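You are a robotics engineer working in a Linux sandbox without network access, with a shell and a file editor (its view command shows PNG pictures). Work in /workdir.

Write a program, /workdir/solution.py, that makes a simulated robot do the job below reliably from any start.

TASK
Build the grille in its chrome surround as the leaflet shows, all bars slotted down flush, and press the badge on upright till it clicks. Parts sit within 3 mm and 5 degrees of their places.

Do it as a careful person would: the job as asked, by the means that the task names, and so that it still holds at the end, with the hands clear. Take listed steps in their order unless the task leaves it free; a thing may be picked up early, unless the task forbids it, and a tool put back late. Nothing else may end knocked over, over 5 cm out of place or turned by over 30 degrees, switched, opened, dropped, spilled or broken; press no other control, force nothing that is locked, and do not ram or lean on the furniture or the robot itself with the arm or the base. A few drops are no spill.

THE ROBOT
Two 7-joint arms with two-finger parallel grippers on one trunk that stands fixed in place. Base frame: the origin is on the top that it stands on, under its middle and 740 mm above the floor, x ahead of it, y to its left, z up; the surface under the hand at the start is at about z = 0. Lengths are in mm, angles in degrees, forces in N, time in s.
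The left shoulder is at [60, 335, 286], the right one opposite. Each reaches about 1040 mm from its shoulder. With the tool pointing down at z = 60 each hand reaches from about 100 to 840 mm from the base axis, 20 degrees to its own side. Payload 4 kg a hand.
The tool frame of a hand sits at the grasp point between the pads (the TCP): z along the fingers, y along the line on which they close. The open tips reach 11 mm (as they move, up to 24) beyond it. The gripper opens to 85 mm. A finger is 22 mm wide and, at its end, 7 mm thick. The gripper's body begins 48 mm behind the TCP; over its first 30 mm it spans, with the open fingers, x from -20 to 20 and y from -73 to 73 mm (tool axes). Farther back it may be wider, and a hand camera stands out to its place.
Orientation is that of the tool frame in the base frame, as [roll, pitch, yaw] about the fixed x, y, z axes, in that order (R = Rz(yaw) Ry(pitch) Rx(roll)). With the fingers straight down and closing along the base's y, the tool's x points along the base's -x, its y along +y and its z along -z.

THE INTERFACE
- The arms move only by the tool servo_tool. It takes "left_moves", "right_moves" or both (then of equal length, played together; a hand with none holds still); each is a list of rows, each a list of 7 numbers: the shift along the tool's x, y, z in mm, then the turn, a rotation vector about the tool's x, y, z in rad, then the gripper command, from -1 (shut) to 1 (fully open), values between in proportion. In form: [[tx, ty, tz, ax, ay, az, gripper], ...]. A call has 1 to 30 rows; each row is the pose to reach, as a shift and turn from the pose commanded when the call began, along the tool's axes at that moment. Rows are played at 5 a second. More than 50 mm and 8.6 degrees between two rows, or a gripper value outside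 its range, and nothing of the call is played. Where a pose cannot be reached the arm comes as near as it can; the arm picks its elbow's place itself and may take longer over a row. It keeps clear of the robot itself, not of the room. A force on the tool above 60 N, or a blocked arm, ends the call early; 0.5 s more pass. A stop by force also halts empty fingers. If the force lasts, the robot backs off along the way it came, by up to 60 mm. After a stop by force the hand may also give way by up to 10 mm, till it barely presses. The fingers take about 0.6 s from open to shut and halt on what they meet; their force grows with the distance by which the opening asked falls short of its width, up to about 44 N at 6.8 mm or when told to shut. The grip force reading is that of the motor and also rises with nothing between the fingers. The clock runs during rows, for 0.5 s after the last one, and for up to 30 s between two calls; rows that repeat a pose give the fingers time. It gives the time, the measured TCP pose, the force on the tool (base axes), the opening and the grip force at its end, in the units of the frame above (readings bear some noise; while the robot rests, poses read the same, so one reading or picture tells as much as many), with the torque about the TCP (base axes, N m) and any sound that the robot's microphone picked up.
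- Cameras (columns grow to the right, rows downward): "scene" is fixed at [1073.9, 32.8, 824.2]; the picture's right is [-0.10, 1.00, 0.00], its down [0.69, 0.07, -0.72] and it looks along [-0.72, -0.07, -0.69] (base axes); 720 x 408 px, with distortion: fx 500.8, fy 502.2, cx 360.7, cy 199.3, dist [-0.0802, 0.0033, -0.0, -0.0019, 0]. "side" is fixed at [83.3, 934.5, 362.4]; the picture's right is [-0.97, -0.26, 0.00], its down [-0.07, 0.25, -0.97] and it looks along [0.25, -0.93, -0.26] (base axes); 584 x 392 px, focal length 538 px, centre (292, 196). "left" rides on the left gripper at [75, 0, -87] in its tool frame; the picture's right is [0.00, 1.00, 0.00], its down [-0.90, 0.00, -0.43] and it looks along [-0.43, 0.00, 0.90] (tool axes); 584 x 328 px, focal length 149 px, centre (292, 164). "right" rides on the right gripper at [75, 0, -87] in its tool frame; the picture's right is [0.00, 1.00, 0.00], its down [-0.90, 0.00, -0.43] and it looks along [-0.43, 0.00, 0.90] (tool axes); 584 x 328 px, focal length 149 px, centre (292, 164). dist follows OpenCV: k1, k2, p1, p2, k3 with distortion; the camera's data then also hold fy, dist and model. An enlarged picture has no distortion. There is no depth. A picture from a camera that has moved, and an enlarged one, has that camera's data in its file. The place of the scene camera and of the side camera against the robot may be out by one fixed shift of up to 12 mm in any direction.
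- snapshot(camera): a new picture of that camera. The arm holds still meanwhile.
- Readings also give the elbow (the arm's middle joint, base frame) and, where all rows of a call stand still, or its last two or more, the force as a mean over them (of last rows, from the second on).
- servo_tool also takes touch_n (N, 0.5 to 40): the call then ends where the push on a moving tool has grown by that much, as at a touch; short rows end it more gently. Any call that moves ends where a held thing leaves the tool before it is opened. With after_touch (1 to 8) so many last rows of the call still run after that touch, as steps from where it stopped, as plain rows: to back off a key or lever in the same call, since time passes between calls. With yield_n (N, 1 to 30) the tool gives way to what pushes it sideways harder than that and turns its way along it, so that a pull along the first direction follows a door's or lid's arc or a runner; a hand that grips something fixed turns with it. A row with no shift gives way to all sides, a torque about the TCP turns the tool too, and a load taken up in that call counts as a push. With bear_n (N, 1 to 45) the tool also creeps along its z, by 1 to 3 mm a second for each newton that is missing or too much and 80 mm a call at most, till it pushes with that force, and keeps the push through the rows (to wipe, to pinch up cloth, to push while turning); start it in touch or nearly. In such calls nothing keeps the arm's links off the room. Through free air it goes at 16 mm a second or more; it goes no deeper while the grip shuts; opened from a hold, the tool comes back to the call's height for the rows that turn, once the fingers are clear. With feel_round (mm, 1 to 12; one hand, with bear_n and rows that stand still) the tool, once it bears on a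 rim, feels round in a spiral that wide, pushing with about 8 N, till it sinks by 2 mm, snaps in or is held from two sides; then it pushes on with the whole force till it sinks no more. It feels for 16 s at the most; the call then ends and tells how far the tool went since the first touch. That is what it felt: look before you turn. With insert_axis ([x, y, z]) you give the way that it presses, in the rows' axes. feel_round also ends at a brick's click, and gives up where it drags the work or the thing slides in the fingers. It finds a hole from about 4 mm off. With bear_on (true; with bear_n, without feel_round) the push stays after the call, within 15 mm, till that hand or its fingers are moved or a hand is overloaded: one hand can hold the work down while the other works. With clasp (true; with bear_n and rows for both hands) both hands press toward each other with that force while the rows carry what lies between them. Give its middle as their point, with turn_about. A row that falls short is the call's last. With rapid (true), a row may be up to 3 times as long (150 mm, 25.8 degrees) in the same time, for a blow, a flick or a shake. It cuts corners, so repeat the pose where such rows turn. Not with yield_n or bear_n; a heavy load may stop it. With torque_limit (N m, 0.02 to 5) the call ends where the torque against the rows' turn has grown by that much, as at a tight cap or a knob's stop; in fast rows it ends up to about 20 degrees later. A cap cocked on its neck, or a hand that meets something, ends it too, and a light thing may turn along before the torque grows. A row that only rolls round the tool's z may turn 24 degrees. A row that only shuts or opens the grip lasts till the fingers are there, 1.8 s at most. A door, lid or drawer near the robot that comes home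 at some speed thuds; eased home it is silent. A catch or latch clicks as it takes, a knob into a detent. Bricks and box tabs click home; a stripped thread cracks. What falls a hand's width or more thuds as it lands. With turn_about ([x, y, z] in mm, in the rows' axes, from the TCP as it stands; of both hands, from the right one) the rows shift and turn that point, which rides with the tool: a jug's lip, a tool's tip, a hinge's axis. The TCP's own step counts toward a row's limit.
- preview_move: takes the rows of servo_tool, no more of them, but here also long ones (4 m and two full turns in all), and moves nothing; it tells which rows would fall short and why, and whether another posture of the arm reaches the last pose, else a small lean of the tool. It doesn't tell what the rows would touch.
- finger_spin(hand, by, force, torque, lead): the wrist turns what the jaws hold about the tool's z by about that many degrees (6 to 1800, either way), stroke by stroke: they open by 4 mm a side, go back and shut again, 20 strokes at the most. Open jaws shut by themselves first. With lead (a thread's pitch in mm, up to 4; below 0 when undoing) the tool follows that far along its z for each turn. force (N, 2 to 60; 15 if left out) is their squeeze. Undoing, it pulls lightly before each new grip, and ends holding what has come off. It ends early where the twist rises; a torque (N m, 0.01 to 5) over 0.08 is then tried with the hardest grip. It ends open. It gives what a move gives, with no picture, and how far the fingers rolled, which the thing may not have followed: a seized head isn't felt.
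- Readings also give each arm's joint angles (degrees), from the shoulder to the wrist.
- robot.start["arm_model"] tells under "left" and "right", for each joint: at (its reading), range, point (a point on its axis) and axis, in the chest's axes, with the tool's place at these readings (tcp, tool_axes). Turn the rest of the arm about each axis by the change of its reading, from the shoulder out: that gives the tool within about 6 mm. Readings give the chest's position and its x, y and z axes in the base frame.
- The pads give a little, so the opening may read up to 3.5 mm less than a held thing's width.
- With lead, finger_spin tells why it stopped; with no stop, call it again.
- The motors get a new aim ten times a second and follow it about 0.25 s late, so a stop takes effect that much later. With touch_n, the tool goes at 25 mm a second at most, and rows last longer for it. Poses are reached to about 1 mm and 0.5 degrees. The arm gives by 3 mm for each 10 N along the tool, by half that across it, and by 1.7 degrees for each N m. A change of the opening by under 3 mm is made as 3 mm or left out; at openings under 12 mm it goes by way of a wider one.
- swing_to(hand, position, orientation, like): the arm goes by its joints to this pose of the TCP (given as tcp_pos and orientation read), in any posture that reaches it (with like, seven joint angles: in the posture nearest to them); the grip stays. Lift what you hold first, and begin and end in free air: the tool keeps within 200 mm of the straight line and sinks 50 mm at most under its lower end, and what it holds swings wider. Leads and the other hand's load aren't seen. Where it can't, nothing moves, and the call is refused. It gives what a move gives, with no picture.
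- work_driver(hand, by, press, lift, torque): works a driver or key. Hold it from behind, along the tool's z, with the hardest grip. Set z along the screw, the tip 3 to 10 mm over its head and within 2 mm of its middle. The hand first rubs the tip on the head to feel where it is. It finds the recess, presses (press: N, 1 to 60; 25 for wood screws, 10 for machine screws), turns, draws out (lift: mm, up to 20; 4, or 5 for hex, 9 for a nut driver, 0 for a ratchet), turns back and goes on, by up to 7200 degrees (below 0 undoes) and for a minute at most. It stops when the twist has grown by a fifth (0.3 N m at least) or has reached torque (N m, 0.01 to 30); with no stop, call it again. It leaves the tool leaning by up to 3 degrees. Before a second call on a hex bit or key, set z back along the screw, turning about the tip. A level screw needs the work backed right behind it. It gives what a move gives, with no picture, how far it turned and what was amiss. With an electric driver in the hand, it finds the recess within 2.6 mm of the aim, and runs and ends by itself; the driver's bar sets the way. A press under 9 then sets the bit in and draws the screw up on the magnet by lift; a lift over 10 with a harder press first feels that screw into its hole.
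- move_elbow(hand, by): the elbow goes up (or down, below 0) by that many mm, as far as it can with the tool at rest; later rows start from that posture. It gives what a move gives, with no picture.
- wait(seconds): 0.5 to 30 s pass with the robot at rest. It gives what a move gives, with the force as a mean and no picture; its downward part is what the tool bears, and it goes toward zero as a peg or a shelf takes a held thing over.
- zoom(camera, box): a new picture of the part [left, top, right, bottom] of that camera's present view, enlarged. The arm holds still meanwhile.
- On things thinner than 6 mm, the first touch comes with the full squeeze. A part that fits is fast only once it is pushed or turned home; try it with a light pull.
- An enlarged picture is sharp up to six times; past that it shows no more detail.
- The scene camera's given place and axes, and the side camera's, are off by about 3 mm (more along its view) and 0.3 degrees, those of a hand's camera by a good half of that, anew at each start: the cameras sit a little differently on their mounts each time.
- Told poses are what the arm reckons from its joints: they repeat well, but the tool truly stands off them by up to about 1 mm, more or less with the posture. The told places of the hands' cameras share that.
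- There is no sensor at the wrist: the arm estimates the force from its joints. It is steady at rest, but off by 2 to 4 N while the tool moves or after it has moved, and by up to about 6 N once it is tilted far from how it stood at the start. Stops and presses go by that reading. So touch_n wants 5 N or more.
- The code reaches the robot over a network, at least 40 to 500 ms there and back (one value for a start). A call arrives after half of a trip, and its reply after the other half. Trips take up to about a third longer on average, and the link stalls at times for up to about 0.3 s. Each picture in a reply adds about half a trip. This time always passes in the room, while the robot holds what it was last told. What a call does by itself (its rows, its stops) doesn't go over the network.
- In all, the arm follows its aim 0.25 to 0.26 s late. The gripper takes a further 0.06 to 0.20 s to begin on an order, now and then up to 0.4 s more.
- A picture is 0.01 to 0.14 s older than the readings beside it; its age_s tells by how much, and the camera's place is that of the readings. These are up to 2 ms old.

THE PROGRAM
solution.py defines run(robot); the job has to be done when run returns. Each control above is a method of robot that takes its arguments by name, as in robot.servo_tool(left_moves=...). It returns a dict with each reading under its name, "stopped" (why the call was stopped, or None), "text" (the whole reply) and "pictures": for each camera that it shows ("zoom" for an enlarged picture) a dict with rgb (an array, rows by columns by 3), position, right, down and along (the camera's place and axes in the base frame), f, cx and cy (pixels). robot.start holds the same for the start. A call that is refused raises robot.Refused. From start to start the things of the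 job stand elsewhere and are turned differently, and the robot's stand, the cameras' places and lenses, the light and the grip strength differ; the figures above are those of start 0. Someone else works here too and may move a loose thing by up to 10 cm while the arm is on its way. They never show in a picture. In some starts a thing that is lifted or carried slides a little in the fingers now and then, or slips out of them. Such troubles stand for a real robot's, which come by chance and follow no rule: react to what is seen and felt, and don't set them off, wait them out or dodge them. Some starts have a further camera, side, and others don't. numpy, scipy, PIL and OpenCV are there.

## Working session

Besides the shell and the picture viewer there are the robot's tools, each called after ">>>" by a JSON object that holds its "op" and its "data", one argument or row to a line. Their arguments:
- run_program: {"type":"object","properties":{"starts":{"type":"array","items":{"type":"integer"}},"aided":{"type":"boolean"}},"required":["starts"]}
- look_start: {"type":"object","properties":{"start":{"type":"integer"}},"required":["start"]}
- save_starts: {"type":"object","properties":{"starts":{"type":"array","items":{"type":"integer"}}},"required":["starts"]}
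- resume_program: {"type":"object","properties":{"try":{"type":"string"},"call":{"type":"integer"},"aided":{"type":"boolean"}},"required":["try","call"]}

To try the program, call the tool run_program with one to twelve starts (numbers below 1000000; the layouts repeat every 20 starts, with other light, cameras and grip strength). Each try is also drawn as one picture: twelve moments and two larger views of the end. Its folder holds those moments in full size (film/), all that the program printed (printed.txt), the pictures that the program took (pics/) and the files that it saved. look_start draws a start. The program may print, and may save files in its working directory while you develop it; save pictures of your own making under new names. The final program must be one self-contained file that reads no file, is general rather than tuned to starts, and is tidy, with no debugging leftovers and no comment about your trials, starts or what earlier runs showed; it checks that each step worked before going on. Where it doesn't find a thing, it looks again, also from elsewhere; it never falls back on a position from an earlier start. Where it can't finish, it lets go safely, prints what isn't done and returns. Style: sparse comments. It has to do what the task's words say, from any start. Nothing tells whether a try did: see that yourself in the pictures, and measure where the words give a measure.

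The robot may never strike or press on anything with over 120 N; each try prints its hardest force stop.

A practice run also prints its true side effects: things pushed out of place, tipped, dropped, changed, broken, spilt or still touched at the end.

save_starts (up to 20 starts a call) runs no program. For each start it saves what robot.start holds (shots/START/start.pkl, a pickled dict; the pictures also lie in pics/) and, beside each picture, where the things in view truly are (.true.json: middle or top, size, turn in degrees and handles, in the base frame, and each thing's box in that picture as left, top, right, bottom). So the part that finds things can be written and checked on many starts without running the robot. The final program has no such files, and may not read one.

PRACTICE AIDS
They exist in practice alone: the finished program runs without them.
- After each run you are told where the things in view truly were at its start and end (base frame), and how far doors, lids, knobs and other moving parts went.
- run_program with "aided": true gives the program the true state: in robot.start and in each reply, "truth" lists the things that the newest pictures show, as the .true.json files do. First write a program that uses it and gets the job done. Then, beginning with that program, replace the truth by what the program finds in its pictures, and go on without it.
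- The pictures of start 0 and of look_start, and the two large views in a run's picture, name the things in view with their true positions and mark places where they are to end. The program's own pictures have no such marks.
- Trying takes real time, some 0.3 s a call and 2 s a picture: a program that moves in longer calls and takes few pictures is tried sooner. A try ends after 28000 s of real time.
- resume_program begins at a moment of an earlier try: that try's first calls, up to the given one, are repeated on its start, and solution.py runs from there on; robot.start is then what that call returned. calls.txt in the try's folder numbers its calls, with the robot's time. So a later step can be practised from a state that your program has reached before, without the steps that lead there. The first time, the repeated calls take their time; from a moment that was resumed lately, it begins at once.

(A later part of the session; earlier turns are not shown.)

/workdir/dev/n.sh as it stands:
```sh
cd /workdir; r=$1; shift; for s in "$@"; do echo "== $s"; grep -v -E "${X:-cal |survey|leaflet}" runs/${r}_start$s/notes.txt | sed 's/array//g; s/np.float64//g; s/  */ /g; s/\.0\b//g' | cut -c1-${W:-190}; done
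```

```bash
cd /workdir; X="cal |survey|leaflet|hover| bar .*\(\(|^#[0-9]+ +\[|looks \[" W=170 sh dev/n.sh 017 3 12 18; cat runs/017*/notes.txt | grep "looks \[" | sed 's/.*\[//; s/\]//' | python3 -c "
import sys,numpy as np
a=np.loadtxt(sys.stdin); print(len(a),a.mean(0).round(2),a.min(0),a.max(0))"
```

```text
== 3
#65 bar (386, -18, 0, 90) right [ 0. 0. 18.] (([ 536.43, -467.46, 32. ]), 10.44, (387.63))
#89 bar (386, 18, 0, 90) right [ 0. 0. 18.] (([ 548.72, -532.99, 32. ]), 10.49, (387.63))
#113 bar (286, -54, 0, 90) right [ 0. 0. 18.] (([ 531.06, -435.29, 32. ]), 10.45, (287.49))
#122 DROPPED 8
#122 TROUBLE injected
#133 stray True [ 413.79 -435.92 13.98] 10 [-0.01 0. 1. ] [0.9 0.81 0.85 0.89] [([414, -435, 12], 10, 0), ([544, -499, 20], 10, 0)]
#137 bar (286, -54, 0, 90) right [ 0. 0. 18.] (([ 412.84, -436.1 , 24. ]), 10.47, (287.41))
#161 bar (286, 54, 0, 90) right [ 0. 0. 18.] (([ 542.74, -499.62, 32. ]), 10.22, (287.21))
#188 bar (157, 0, 22, 0) left [-3. 0. 19.] (([215.82, 155.68, 32. ]), -5.86, (158.59))
#213 bar (157, 0, -22, 0) left [ 0. 0. 18.] (([369.06, 255.66, 32. ]), -0.36, (158.58))
#221 TROUBLE a part slipped out of the fingers
#232 stray True [369.22 255.19 21.76] 0 [-0. -0. 1.] [0.86 0.9 0.93 0.96] [([336, -129, 28], 0, 0), ([369, 256, 20], 0, 0)]
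#232 odd hold ('left', ([ 0., 0., 22.]), ([ 1., -0., 0.])) 8.784178228987052
#241 reach [-0.06 0.19 -0.24]
#244 DROPPED 10
#244 TROUBLE injected
#255 stray False [401.52 125.34 3.08] -1 [-0.01 1. 0. ] [0.88 0.95 0.84 0.94] [([336, -129, 28], 0, 0), ([401, 126, 2], -1, 90)]
#255 odd hold ('left', ([ 0. , 22.5, 0. ]), ([ 1., -0., 0.])) 20
#267 reach [ 0.61 0.44 -0.72]
#280 stray False [477.4 102.23 3.69] -3 [-0.01 1. 0. ] [0.89 0.96 0.84 0.95] [([336, -129, 28], 0, 0), ([478, 103, 2], -3, 90)]
#280 odd hold ('left', ([ 0. , 22.5, 0. ]), ([ 1., -0., 0.])) 20
#291 reach [0.29 0.41 2.79]
#300 meet [380. 0. 130.] False [ 0.4 -0.04 0.04] [ -1. 30. -27. 135. -91. 28. 65.] [-13. 37. -41. 126. -67. 21. 45.]
#309 set down True [ 394.43 -489.81 12. ] [ 0.13 -0.72 -0.2 ] [ 1.1 -0.9 1.2]
#314 bar (157, 0, -22, 0) right [ 0. 0. 18.] (([ 393.87, -489.73, 24. ]), -74.97, (158.11))
#339 bar (149, 0, 66, 0) left [ 0. 0. 18.] (([368.9 , 189.51, 32. ]), -0.3, (149.92))
#362 bar (149, 0, -66, 0) left [-5. 0. 20.] (([222.88, 221.48, 32. ]), -5.86, (150.09))
#385 bar (131, 0, 110, 0) left [ 0. 0. 18.] (([212.53, 122.77, 32. ]), -5.83, (132.2))
#394 DROPPED 7
#394 TROUBLE injected
#400 looks False
#404 feels -8.5
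#415 stray False [244.49 33.51 28.15] 0 [0.34 0.94 0. ] [0.93 0.94 0.88 0.96] [([245, 34, 26], 0, 78), ([370, 289, 20], 0, 0)]
#415 odd hold ('left', ([ 5.75, 22.5 , 0. ]), ([ 1., -0., 0.])) 12.188673351420551
#428 reach [-0.04 -0.09 3.78]
#441 stray False [239.12 33.74 26.02] 9 [ 0.34 -0.94 -0. ] [0.85 0.92 0.95 0.87] [([240, 34, 24], 9, 94), ([370, 289, 20], 0, 0)]
#441 odd hold ('left', ([ 0. , -22.5, 0. ]), ([ 1., -0., 0.])) 14.630212328088042
#452 reach [-0.71 -0.32 4.3 ]
#460 TROUBLE the left hand did not get through (the arm fell short)
#477 stray False [449.4 -48.45 28.61] -22 [-0.36 -0.9 -0.23] [0.93 0.59 0.94 0.89] [([450, -48, 27], 159, 104), ([370, 289, 20], 0, 0)]
#477 odd hold ('left', ([ 0. , -22.5, 0. ]), ([ 1., -0., 0.])) 15.35536867208316
#488 reach [ 0.09 -0.1 3.75]
#498 meet [380. 0. 130.] False [-0.3 -0.21 0.33] [ -4. 36. -25. 117. -64. 32. 42.] [-24. 47. -61. 126. -12. 8. 172.]
#510 set down True [ 374.34 -470.11 12. ] [ 0.66 0.44 -0.1 ] [0.7 2.1 0.6]
#516 bar (131, 0, 110, 0) right [ 0. 0. 18.] (([ 374.81, -470.73, 24. ]), 59.92, (132.01))
#541 bar (131, 0, -110, 0) left [ 0. 0. 18.] (([369.45, 288.68, 32. ]), -0.34, (132.13))
#564 bar (99, 0, 154, 0) left [-4. 0. 19.] (([219.35, 188.66, 32. ]), -5.87, (99.56))
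#586 bar (99, 0, -154, 0) left [ 0. 0. 18.] (([368.98, 222.48, 32. ]), -0.33, (99.7))
#595 DROPPED 1
#595 TROUBLE injected
#606 stray False [371.61 206.22 20.97] 1 [ 0.04 1. -0. ] [0.72 0.92 0.89 0.97] [([335, 3, 28], 0, 0), ([373, 207, 20], 1, 90)]
#606 odd hold ('left', ([12.45, 22.5 , 0. ]), ([ 1., -0., 0.])) 14.681971615842752
#619 reach [-0.2 -0. 4.25]
#628 meet [373.77 0. 130. ] False [ 0.16 -0.97 0.38] [ -2. 30. -28. 133. -86. 28. 61.] [-14. 38. -42. 125. -66. 20. 43.]
#637 set down True [ 395.24 -460.62 12. ] [ 0.49 -0.08 -0.7 ] [0. 0.4 2.5]
#642 bar (99, 0, -154, 0) right [ 0. 0. 18.] (([ 395.53, -461.37, 24. ]), -75.22, (99.55))
#671 badge (([ 469.73, -280.16, 20.41]), 38.5, -142.6, -3, 0.08) [([464, -279, 10], 204, 39)]
#671 hold ('right', ([ 7.26, -4.86, 8.24]), -183, False)
#680 reach [ 0.17 -0.57 -0.24]
#683 held (([0.57, 0.41, 0.15]), ([ 0.8 , -1.89, 1.01]), 0.06)
#684 TROUBLE a part slipped out of the fingers
#695 badge (([ 509.32, -384.73, 20.11]), 37.4, -120.1, 141, 0.06) [([515, -388, 10], 245, 38)]
#695 hold ('right', ([ 2.12, 10.96, 12.61]), -219, False)
#704 reach [ 0.17 -0.11 0.15]
#707 held (([-1.15, 0.94, 0.83]), ([ 1.39, -0.78, -0.24]), 0.06)
#711 set down True [ 380.24 -434.92 23. ] [ 0.38 0.05 -0.52] [1.2 0.5 0.9]
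#723 badge (([ 380.61, -434.21, 23.29]), 0.8, -118.1, 113, 0.09) [([381, -433, 11], 242, 0)]
#723 hold ('right', ([ 0. , 0. , 10.5]), -230, True)
#729 reach [ 0.62 0.02 -0.5 ]
#733 held (([-1.17, 0.39, 0.71]), ([-0.61, -1.19, -0.33]), 0.06)
#735 stud [ 0.4 -0.69 3.36]
#736 press 15 [ 0.5 -0.39 -0.74] 
#737 press 27 [ 0.6 -0.29 -0.84] 
#738 press 40 [ 0.5 -0.39 -3.24] snap
#751 badge (([ 430.22, -150.45, 61.4 ]), 0.3, -0.3, 178, 0.09) [([431, -150, 49], 0, 0)]
== 12
#64 bar (386, -18, 0, 90) right [ 0. 0. 18.] (([ 359.3 , -389.46, 32. ]), 0.23, (388.13))
#73 DROPPED 7
#73 TROUBLE injected
#84 stray False [ 317.52 -332.56 32.14] 17 [-0.02 -1. 0. ] [0.27 0.49 0.64 0.75] [([321, -331, 30], 17, 99), ([360, -455, 20], 0, 0)]
#97 stray False [ 321.43 -331.26 32.14] 17 [-0.05 -1. 0. ] [0.34 0.51 0.74 0.77] [([321, -331, 30], 17, 99), ([360, -455, 20], 0, 0)]
#109 stray False [ 321.58 -331.1 31.81] 17 [-0.05 -1. -0. ] [0.55 0.44 0.71 0.79] [([321, -331, 30], 17, 99), ([360, -455, 20], 0, 0)]
#109 odd hold ('right', ([111. , -22.5, 0. ]), ([ 1., -0., 0.])) 14.380586133976706
#121 reach [-0.24 0.2 4.08]
#131 meet [324.5 0. 130. ] False [ 0.4 -0.24 0.53] [ -7. 34. -32. 125. -71. 26. 47.] [ -2. 36. -23. 116. -64. 34. 41.]
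#141 set down True [173.67 108.85 12. ] [ 0.23 -0.15 -0.4 ] [0.6 0.2 0.3]
#147 bar (386, -18, 0, 90) left [ 0. 0. 18.] (([173.66, 109.31, 24. ]), -89.91, (387.96))
#173 bar (386, 18, 0, 90) right [ 0. 0. 18.] (([ 359.43, -455.44, 32. ]), 0.25, (388.01))
#196 bar (286, -54, 0, 90) right [ 0. 0. 18.] (([ 359.4 , -356.54, 32. ]), 0.28, (287.5))
#219 bar (286, 54, 0, 90) right [ 0. 0. 18.] (([ 359.52, -422.64, 32. ]), 0.14, (287.62))
#228 DROPPED 9
#228 TROUBLE injected
#239 stray False [ 369.91 -251.61 46.14] 45 [-0.02 -1. -0. ] [0.63 0.8 0.8 0.83] [([281, -99, 28], 90, 0), ([368, -253, 44], 45, 90)]
#239 odd hold ('right', ([ 0. , -22.5, 0. ]), ([ 1., -0., 0.])) 19.566095609865613
#251 reach [-0.32 -0.01 2.84]
#260 meet [380. 0. 130.] False [-0.3 0.41 0.39] [ -1. 30. -28. 135. -90. 28. 65.] [-13. 37. -40. 126. -66. 21. 43.]
#269 set down True [483.97 18.85 12. ] [ 0.53 0.05 -0.4 ] [-1.3 -0.8 2.3]
#275 bar (286, 54, 0, 90) left [ 0. 0. 18.] (([483.63, 21.91, 24. ]), 89.71, (286.87))
#297 bar (157, 0, 22, 0) left [ 0. 0. 18.] (([302.9 , 245.82, 32. ]), -5.03, (158.16))
#319 bar (157, 0, -22, 0) left [ 0. 0. 18.] (([498.83, 292.69, 32. ]), -28.59, (158.23))
#341 bar (149, 0, 66, 0) left [-1. 0. 19.] (([308.89, 311.64, 32. ]), -5.11, (149.93))
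#350 DROPPED 4
#350 TROUBLE injected
#364 stray True [312.08 262.83 31.83] -4 [ 0. -0. 1.] [0.88 0.86 0.92 0.92] [([312, 263, 30], -4, 0), ([468, 235, 20], -29, 0)]
#364 odd hold ('left', ([59.85, 0. , 22. ]), ([ 1., -0., 0.])) 6.40625030657333
#373 reach [0.29 0.52 0.51]
#379 set down True [484.68 89.05 12. ] [ 0.62 -0.7 2. ] [-0.4 0. 1.9]
#384 bar (149, 0, 66, 0) left [ 0. 0. 18.] (([484.99, 88.79, 24. ]), -89.9, (149.65))
#406 bar (149, 0, -66, 0) left [ 0. 0. 18.] (([467. , 234.25, 32. ]), -28.73, (149.76))
#428 bar (131, 0, 110, 0) left [ 0. 0. 18.] (([299.97, 212.79, 32. ]), -5.06, (132.1))
#450 bar (131, 0, -110, 0) left [ 0. 0. 18.] (([514.23, 321.23, 32. ]), -28.69, (131.9))
#459 DROPPED 3
#459 TROUBLE injected
#470 stray False [495.78 271.58 19.62] -30 [ 0.01 1. -0. ] [0.92 0.94 0.83 0.61] [([335, 9, 28], 0, 0), ([497, 272, 20], -31, 90)]
#470 odd hold ('left', ([60.01, 23.52, 0. ]), ([ 0.99, -0. , -0.1 ])) 4.568335491363332
#482 reach [ 0.56 -0.34 3.44]
#491 meet [350.13 0. 130. ] False [-0.43 0.38 0.24] [ -9. 34. -38. 130. -79. 22. 55.] [ 1. 36. -18. 115. -60. 41. 38.]
#500 set down True [ 394.71 -511.73 12. ] [-0.25 -0.07 -0.8 ] [-1.4 -1.2 -0.5]
#505 bar (131, 0, -110, 0) right [ 0. 0. 18.] (([ 395.27, -511.84, 24. ]), 0, (132.24))
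#513 TROUBLE a part slipped out of the fingers
#524 stray True [ 397.19 -512.58 13.5 ] 0 [-0. -0. 1.] [0.87 0.84 0.9 0.92] [([335, 9, 28], 0, 0), ([397, -512, 12], 0, 0)]
#527 bar (131, 0, -110, 0) right [ 0. 0. 18.] (([ 396.98, -512.52, 24. ]), -0.15, (132.39))
#552 bar (99, 0, 154, 0) left [ 0. 0. 18.] (([305.62, 278.59, 32. ]), -5.08, (99.39))
#574 bar (99, 0, -154, 0) left [ 0. 0. 18.] (([482.9 , 263.62, 32. ]), -28.88, (99.49))
#609 badge (([ 517.69, -511.78, 22.73]), 1, -76.7, -174, 0.08) [([517, -512, 11], -77, 0)]
#609 hold ('right', ([ 0. , 0. , 10.5]), -210, True)
#615 reach [ 0.59 0.01 -0.6 ]
#628 badge None [([577, -479, 11], 134, 180)]
#638 badge None [([577, -479, 11], 134, 180)]
#648 badge None [([577, -479, 11], 134, 180)]
#673 badge None [([577, -479, 11], 134, 180)]
#683 badge None [([577, -479, 11], 134, 180)]
#693 badge None [([577, -479, 11], 134, 180)]
== 18
#61 bar (386, -18, 0, 90) right [ 0. 0. 18.] (([ 294.74, -424.41, 32. ]), 17.11, (387.19))
#84 bar (386, 18, 0, 90) right [ 0. 0. 18.] (([ 314.28, -487.44, 32. ]), 17.17, (387.34))
#93 DROPPED 5
#93 TROUBLE injected
#108 stray True [ 321.2 -408.37 44.59] 31 [0. 0. 1.] [0.33 0.83 0.74 0.77] [([317, -101, 28], 90, 0), ([321, -409, 44], 31, 0)]
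#108 odd hold ('right', ([ 0., 0., 22.]), ([ 1., -0., 0.])) 20
#117 reach [ 0.26 -0.32 -0.01]
#123 set down True [ 372.88 -538.35 12. ] [0.52 0.45 0.5 ] [-1.3 -2.7 0.8]
#129 bar (386, 18, 0, 90) right [ 0. 0. 18.] (([ 372.97, -537.93, 24. ]), 30.09, (387.19))
#152 bar (286, -54, 0, 90) right [-3. 0. 19.] (([ 284.47, -393.06, 32. ]), 17.25, (287.33))
#175 bar (286, 54, 0, 90) right [ 0. 0. 18.] (([ 304.02, -455.99, 32. ]), 17.18, (287.23))
#200 bar (157, 0, 22, 0) left [ 0. 0. 18.] (([340.24, 207.46, 32. ]), 4.5, (158.11))
#209 DROPPED 2
#209 TROUBLE injected
#220 stray True [339.98 199.64 32.22] 4 [0. 0. 1.] [0.86 0.88 0.92 0.95] [([340, 200, 30], 4, 0), ([506, 288, 20], 25, 0)]
#220 odd hold ('left', ([ 0., 0., 22.]), ([ 1., -0., 0.])) 9.158989596377559
#229 reach [-0. -0.47 -0.58]
#235 set down True [348.58 339.83 12. ] [ 0.32 -0.33 2.6 ] [ 0.5 0. -1.4]
#240 bar (157, 0, 22, 0) left [ 0. 0. 18.] (([348.11, 338.99, 24. ]), 15.07, (158.05))
#262 bar (157, 0, -22, 0) left [ 0. 0. 18.] (([506.08, 287.14, 32. ]), 24.85, (158.16))
#284 bar (149, 0, 66, 0) left [ 0. 0. 18.] (([334.95, 273.18, 32. ]), 4.58, (149.92))
#306 bar (149, 0, -66, 0) left [ 0. 0. 18.] (([533.35, 227.06, 32. ]), 24.87, (149.82))
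#315 DROPPED 7
#315 TROUBLE injected
#326 stray True [499.14 165.34 13.26] 20 [-0. 0. 1.] [0.87 0.95 0.92 0.96] [([336, -34, 28], 0, 0), ([499, 166, 12], 20, 0)]
#329 bar (149, 0, -66, 0) left [ 0. 0. 18.] (([498.7 , 165.01, 24. ]), 20.29, (149.92))
#351 bar (131, 0, 110, 0) left [ 0. 0. 18.] (([342.92, 174.54, 32. ]), 4.59, (131.64))
#373 bar (131, 0, -110, 0) left [ 0. 0. 18.] (([492.24, 316.6 , 32. ]), 24.86, (131.91))
#381 TROUBLE a part slipped out of the fingers
#392 stray True [492.86 317.26 21.6 ] 25 [-0. 0. 1.] [0.88 0.92 0.91 0.95] [([335, 10, 28], 0, 0), ([493, 318, 20], 25, 0)]
#392 odd hold ('left', ([ 0., 0., 22.]), ([ 1., -0., 0.])) 14.135126251885055
#401 reach [0.32 0.47 0.1 ]
#407 set down True [478.38 160.03 12. ] [ 1.12 -0.53 1.7 ] [-2.4 -0.6 0.1]
#412 bar (131, 0, -110, 0) left [ 0. 0. 18.] (([479.06, 159.77, 24. ]), -44.9, (131.74))
#434 bar (99, 0, 154, 0) left [ 0. 0. 18.] (([337.53, 240.25, 32. ]), 4.53, (99.31))
#442 TROUBLE a part slipped out of the fingers
#453 stray True [337.87 240.29 21.54] 4 [ 0. -0. 1.] [0.92 0.92 0.91 0.96] [([338, 241, 20], 4, 0), ([520, 258, 20], 25, 0)]
#453 odd hold ('left', ([ 0., 0., 22.]), ([ 1., -0., 0.])) 13.863472712991793
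#462 reach [-0.15 0.57 0.44]
34 [-0.33 -0.35  1.71  1.7 ] [-1.34 -1.46  1.22  1.27] [0.63 1.07 2.42 2.34]
```

```bash
cd /workdir; wc -l dev/*.py; cat dev/build.sh; cat dev/core.py
```

```text
    47 dev/base.py
     1 dev/cfg.py
   249 dev/core.py
    38 dev/debug.py
     7 dev/drops.py
    17 dev/e1.py
    74 dev/e2.py
    21 dev/e3.py
    36 dev/e4.py
     6 dev/e5.py
    30 dev/e6.py
    24 dev/e7.py
     7 dev/ed.py
   794 dev/job.py
    13 dev/lib.py
    13 dev/m.py
    17 dev/mont.py
     9 dev/pic.py
   516 dev/see.py
    17 dev/t1.py
    16 dev/t10.py
     5 dev/t11.py
     8 dev/t12.py
     8 dev/t13.py
    20 dev/t14.py
    18 dev/t15.py
    14 dev/t16.py
    19 dev/t17.py
    13 dev/t18.py
     5 dev/t19.py
    18 dev/t2.py
    59 dev/t3.py
     8 dev/t4.py
    14 dev/t5.py
    15 dev/t6.py
     8 dev/t7.py
    15 dev/t8.py
    17 dev/t9.py
    35 dev/vis.py
  2251 total
cd /workdir; cat dev/core.py dev/see.py dev/job.py $1 dev/debug.py > solution.py; python3 -m pyflakes solution.py 2>/dev/null; python3 -c "import ast;ast.parse(open('solution.py').read())"
from contextlib import suppress
from itertools import product

import cv2
import numpy as np
from scipy import ndimage
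from scipy.optimize import least_squares
from scipy.spatial.transform import Rotation

X, Y, Z = np.eye(3)
DOWN = np.diag([-1.0, 1.0, -1.0])

# The hand: camera mount in the tool frame, and lengths along the tool.
MOUNT = np.array([75.3, 0.0, -87.1])
MOUNT_AXES = np.array([[0, 1, 0], [-0.9026, 0, -0.4305], [-0.4305, 0, 0.9026]])
TIP = 24.0
WRIST = 309.5
OPEN = 85.0
UPPER_ARM, FOREARM = 421.0, 314.0
REACH = (256.0, 715.0)


class Trouble(Exception):
    pass


class Slipped(Trouble):
    pass


def turn(axis, degrees):
    return Rotation.from_rotvec(np.radians(degrees) * np.asarray(axis, float)).as_matrix()


def heading(degrees):
    return np.array([np.cos(np.radians(degrees)), np.sin(np.radians(degrees)), 0.0])


def bearing(v):
    return float(np.degrees(np.arctan2(v[1], v[0])))


def wrap(degrees, period=360.0):
    return (degrees + period / 2) % period - period / 2


def unit(v):
    return v / max(np.linalg.norm(v), 1e-9)


def angle_about(axis, a, b):
    return float(np.degrees(np.arctan2(np.cross(a, b) @ axis, a @ b - (a @ axis) * (b @ axis))))


def at_height(p, z):
    return np.array([p[0], p[1], z], float)


def attitude(yaw, pitch=0.0):
    """Tool axes: fingers down, the camera on the side opposite to yaw; pitch tips them toward it."""
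    return turn(Z, yaw) @ turn(Y, pitch) @ DOWN


def yaw_of(axes):
    return bearing(axes[:, 1]) - 90


class View:
    """A picture with its camera; trim corrects the camera's place (mm) and axes (degrees)."""

    def __init__(self, picture, trim=np.zeros(6)):
        self.picture = picture
        self.rgb = picture["rgb"]
        axes = np.array([picture["right"], picture["down"], picture["along"]], float)
        self.position = np.asarray(picture["position"], float) + trim[:3] @ axes
        self.axes = Rotation.from_rotvec(np.radians(trim[3:])).as_matrix().T @ axes
        self.f = picture["f"]
        self.centre = np.array([picture["cx"], picture["cy"]])

    def project(self, points):
        v = (np.asarray(points, float) - self.position) @ self.axes.T
        return self.centre + self.f * v[..., :2] / np.maximum(v[..., 2:], 1e-3)

    def ray(self, pixel):
        v = np.append((np.asarray(pixel) - self.centre) / self.f, 1.0) @ self.axes
        return v / np.linalg.norm(v)

    def shows(self, points, margin=1.0):
        uv = self.project(points)
        size = np.array(self.rgb.shape[1::-1])
        return np.all((uv > margin) & (uv < size - margin), axis=-1)

    def sample(self, points):
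        uv = (self.project(points) - 0.5).astype(np.float32)
        return cv2.remap(self.rgb.astype(np.float32), uv[..., 0], uv[..., 1], cv2.INTER_LINEAR,
                         borderMode=cv2.BORDER_REPLICATE)


def grid(origin, axis_a, a, axis_b, b):
    """Points of a plane; a runs along the columns, b down the rows."""
    return origin + np.asarray(a)[None, :, None] * axis_a + np.asarray(b)[:, None, None] * axis_b


class Arm:
    """One arm. Rows count from the commanded pose, so that pose is tracked beside the measured one."""

    def __init__(self, robot, name):
        self.robot, self.name = robot, name
        self.side = 1 if name == "left" else -1
        start = robot.start
        self.shoulder = np.array(start["chest position"]) + start["arm_model"][name]["point"][1]
        self.camera = start["pictures"][name]
        self.trim = np.zeros(6)
        self.opening, self.held, self.heard = OPEN, 0.0, ""
        self.read(start)
        self.aim, self.aim_axes, self.doubt = self.p, self.R, 1.0

    def read(self, reply):
        self.reply = reply
        self.p = np.array(reply[self.name + "_tcp_pos"], float)
        self.R = Rotation.from_euler("xyz", reply[self.name + "_orientation"], degrees=True).as_matrix()
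        self.force = np.array(reply[self.name + "_contact_force"], float)
        self.width = reply[self.name + "_grip_width"]
        self.joints = np.array(reply[self.name + "_joint angles"], float)
        self.heard += str(reply.get("heard") or "")

    def posture(self, p, R):
        """The joint angles for a tool pose with the elbow at its highest; None if out of reach."""
        wrist = np.asarray(p) - WRIST * R[:, 2] - self.shoulder
        d, out = np.linalg.norm(wrist), unit(at_height(wrist, 0))
        if not REACH[0] < d < REACH[1]:
            return None
        rise = np.arcsin(wrist[2] / d)
        upper, lower = (np.arccos((d * d + a * a - b * b) / (2 * d * a))
                        for a, b in ((UPPER_ARM, FOREARM), (FOREARM, UPPER_ARM)))
        forearm = out * np.cos(rise - lower) + Z * np.sin(rise - lower)
        hinge = unit(np.cross(forearm, R[:, 2]))
        return np.array([-self.side * bearing(out), 90 - np.degrees(rise + upper), 0, np.degrees(upper + lower),
                         self.side * angle_about(forearm, np.cross(Z, out), hinge),
                         angle_about(hinge, forearm, R[:, 2]), self.side * angle_about(R[:, 2], -hinge, R[:, 1])])

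    def twist(self, p, R):
        """How far the camera is turned from facing away from the shoulder."""
        return wrap(yaw_of(R) - bearing(p - WRIST * R[:, 2] - self.shoulder) - 180)

    def reaches(self, p, R):
        joints = self.posture(p, R)
        return joints is not None and abs(joints[5]) < 108 and abs(joints[6]) < 150 and abs(self.twist(p, R)) < 172

    def course(self, start, goal, shares):
        """Poses on the straight way between two poses, turning so that the last joint stays in range."""
        (p0, R0), (p1, R1) = start, goal
        yaws = [bearing(p - WRIST * R[:, 2] - self.shoulder) + 180 + self.twist(p, R) for p, R in (start, goal)]
        tilt0, tilt1 = turn(Z, -yaws[0]) @ R0, turn(Z, -yaws[1]) @ R1
        lean = Rotation.from_matrix(tilt1 @ tilt0.T).as_rotvec()
        t = np.asarray(shares, float)[:, None]
        turns = Rotation.from_rotvec(np.radians(yaws[0] + t * (yaws[1] - yaws[0])) * Z) * Rotation.from_rotvec(t * lean)
        return p0 + t * (p1 - p0), turns.as_matrix() @ tilt0

    def play(self, places, axes, free=True, **options):
        """Play poses in one call. free: nothing loads the tool at their end."""
        rows = np.column_stack([(places - self.aim) @ self.aim_axes, Rotation.from_matrix(self.aim_axes.T @ axes).as_rotvec(),
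                                np.full(len(places), 2 * self.opening / OPEN - 1)])
        self.read(self.robot.servo_tool(**{self.name + "_moves": rows.tolist()}, **options))
        stopped, p, R = self.reply["stopped"], places[-1], axes[-1]
        slip = Rotation.from_matrix(self.R @ R.T).as_rotvec()
        if stopped and "row's line" in stopped:
            way = unit(p - self.aim)
            self.aim, self.doubt = self.aim + way * ((self.p - self.aim) @ way), 9.0
        elif stopped or np.linalg.norm(self.p - p) > 15 or np.linalg.norm(slip) > 0.1:
            self.aim, self.aim_axes, self.doubt = self.p, self.R, 9.0
            stopped = stopped or "the arm fell short"
        else:
            self.doubt += 0.05 + (0.003 * np.linalg.norm(p - self.aim)) ** 2
            gain = self.doubt / (self.doubt + 0.25) if free else 0.0
            self.aim = p + gain * (self.p - p)
            self.aim_axes = Rotation.from_rotvec(0.7 * gain * slip).as_matrix() @ R
            self.doubt *= 1 - gain
        if self.held and self.opening == 0 and (self.width < 0.4 * self.held or "left the tool" in (stopped or "")):
            self.held = 0.0
            raise Slipped("a part slipped out of the fingers")
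        return stopped

    def move(self, p, R=None, step=40.0, **options):
        """Go straight to a pose in rows of at most step. Gives the reason of a stop, if any."""
        ends = (self.aim, self.aim_axes), (np.asarray(p, float), self.aim_axes if R is None else R)
        axes = self.course(*ends, np.linspace(0, 1, 9))[1]
        swing = np.degrees(Rotation.from_matrix(axes[1:] @ axes[:-1].transpose(0, 2, 1)).magnitude().sum())
        n = int(np.ceil(max(np.linalg.norm(p - self.aim) / step, swing / min(7.5, step / 4 + 1), 1)))
        speeds = np.ones(n) if step < 8 else np.r_[0.3, 0.7, np.ones(n - 1), 0.5, 0.15, 0]
        shares = np.cumsum(speeds) / speeds.sum()
        for part in np.array_split(shares, int(np.ceil(max(len(shares) / 30, swing / 120)))):
            stopped = self.play(*self.course(*ends, part), **options)
            if stopped:
                return stopped
        return None

    def go(self, p, R=None, step=40.0):
        """Move through free air."""
        stopped = self.move(p, R, step)
        if stopped:
            raise Trouble(f"the {self.name} hand did not get through ({stopped})")

    def feel(self, p, step=2.0, force=10.0):
        """Go toward a place until the tool touches; did it?"""
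        return bool(self.move(p, step=step, touch_n=force, free=False))

    def stay(self, rows, **options):
        return self.play(np.array([self.aim] * rows), np.array([self.aim_axes] * rows), free=False, **options)

    def bear(self, force, **options):
        """Push along the tool on the spot."""
        if not self.stay(12, bear_n=force, **options):
            self.aim = self.p + 0.4 * max(0, -self.force @ self.R[:, 2]) * self.R[:, 2]
        self.doubt = 9.0

    def swing(self, p, R):
        """Go by the joints into the elbow-up posture of a pose, if the robot finds a way."""
        angles = Rotation.from_matrix(R).as_euler("xyz", degrees=True)
        for _ in range(3):
            try:
                self.read(self.robot.swing_to(hand=self.name, position=p.tolist(), orientation=angles.tolist(),
                                              like=self.posture(p, R).tolist()))
                break
            except self.robot.Refused:
                self.read(self.robot.move_elbow(hand=self.name, by=300))
        self.aim, self.aim_axes, self.doubt = self.p, self.R, 1.0

    def open(self, opening):
        self.opening, self.held = opening, 0.0
        self.stay(2)

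    def grasp(self, width):
        """Shut the fingers; is there a thing of this width between them?"""
        self.open(0.0)
        self.held = width if abs(self.width - width) < 1.5 + 0.07 * width else 0.0
        return self.held > 0

    def look(self, points, limit=6.0):
        """An enlarged picture that holds these points, as far as the camera sees them."""
        v = (((np.reshape(points, (-1, 3)) - self.p) @ self.R) - MOUNT) @ MOUNT_AXES.T
        size = np.array(self.camera["rgb"].shape[1::-1], float)
        uv = [self.camera["cx"], self.camera["cy"]] + self.camera["f"] * v[:, :2] / np.maximum(v[:, 2:], 1.0)
        uv = np.clip(uv, 0, size)
        low, high = uv.min(0), uv.max(0)
        half = size / 2 * np.clip(((high - low) / size).max(), 1 / limit, 1)
        middle = np.clip((low + high) / 2, half, size - half)
        box = [float(v) for v in np.r_[middle - half, middle + half]]
        return View(self.robot.zoom(camera=self.name, box=box)["pictures"]["zoom"], self.trim)
```

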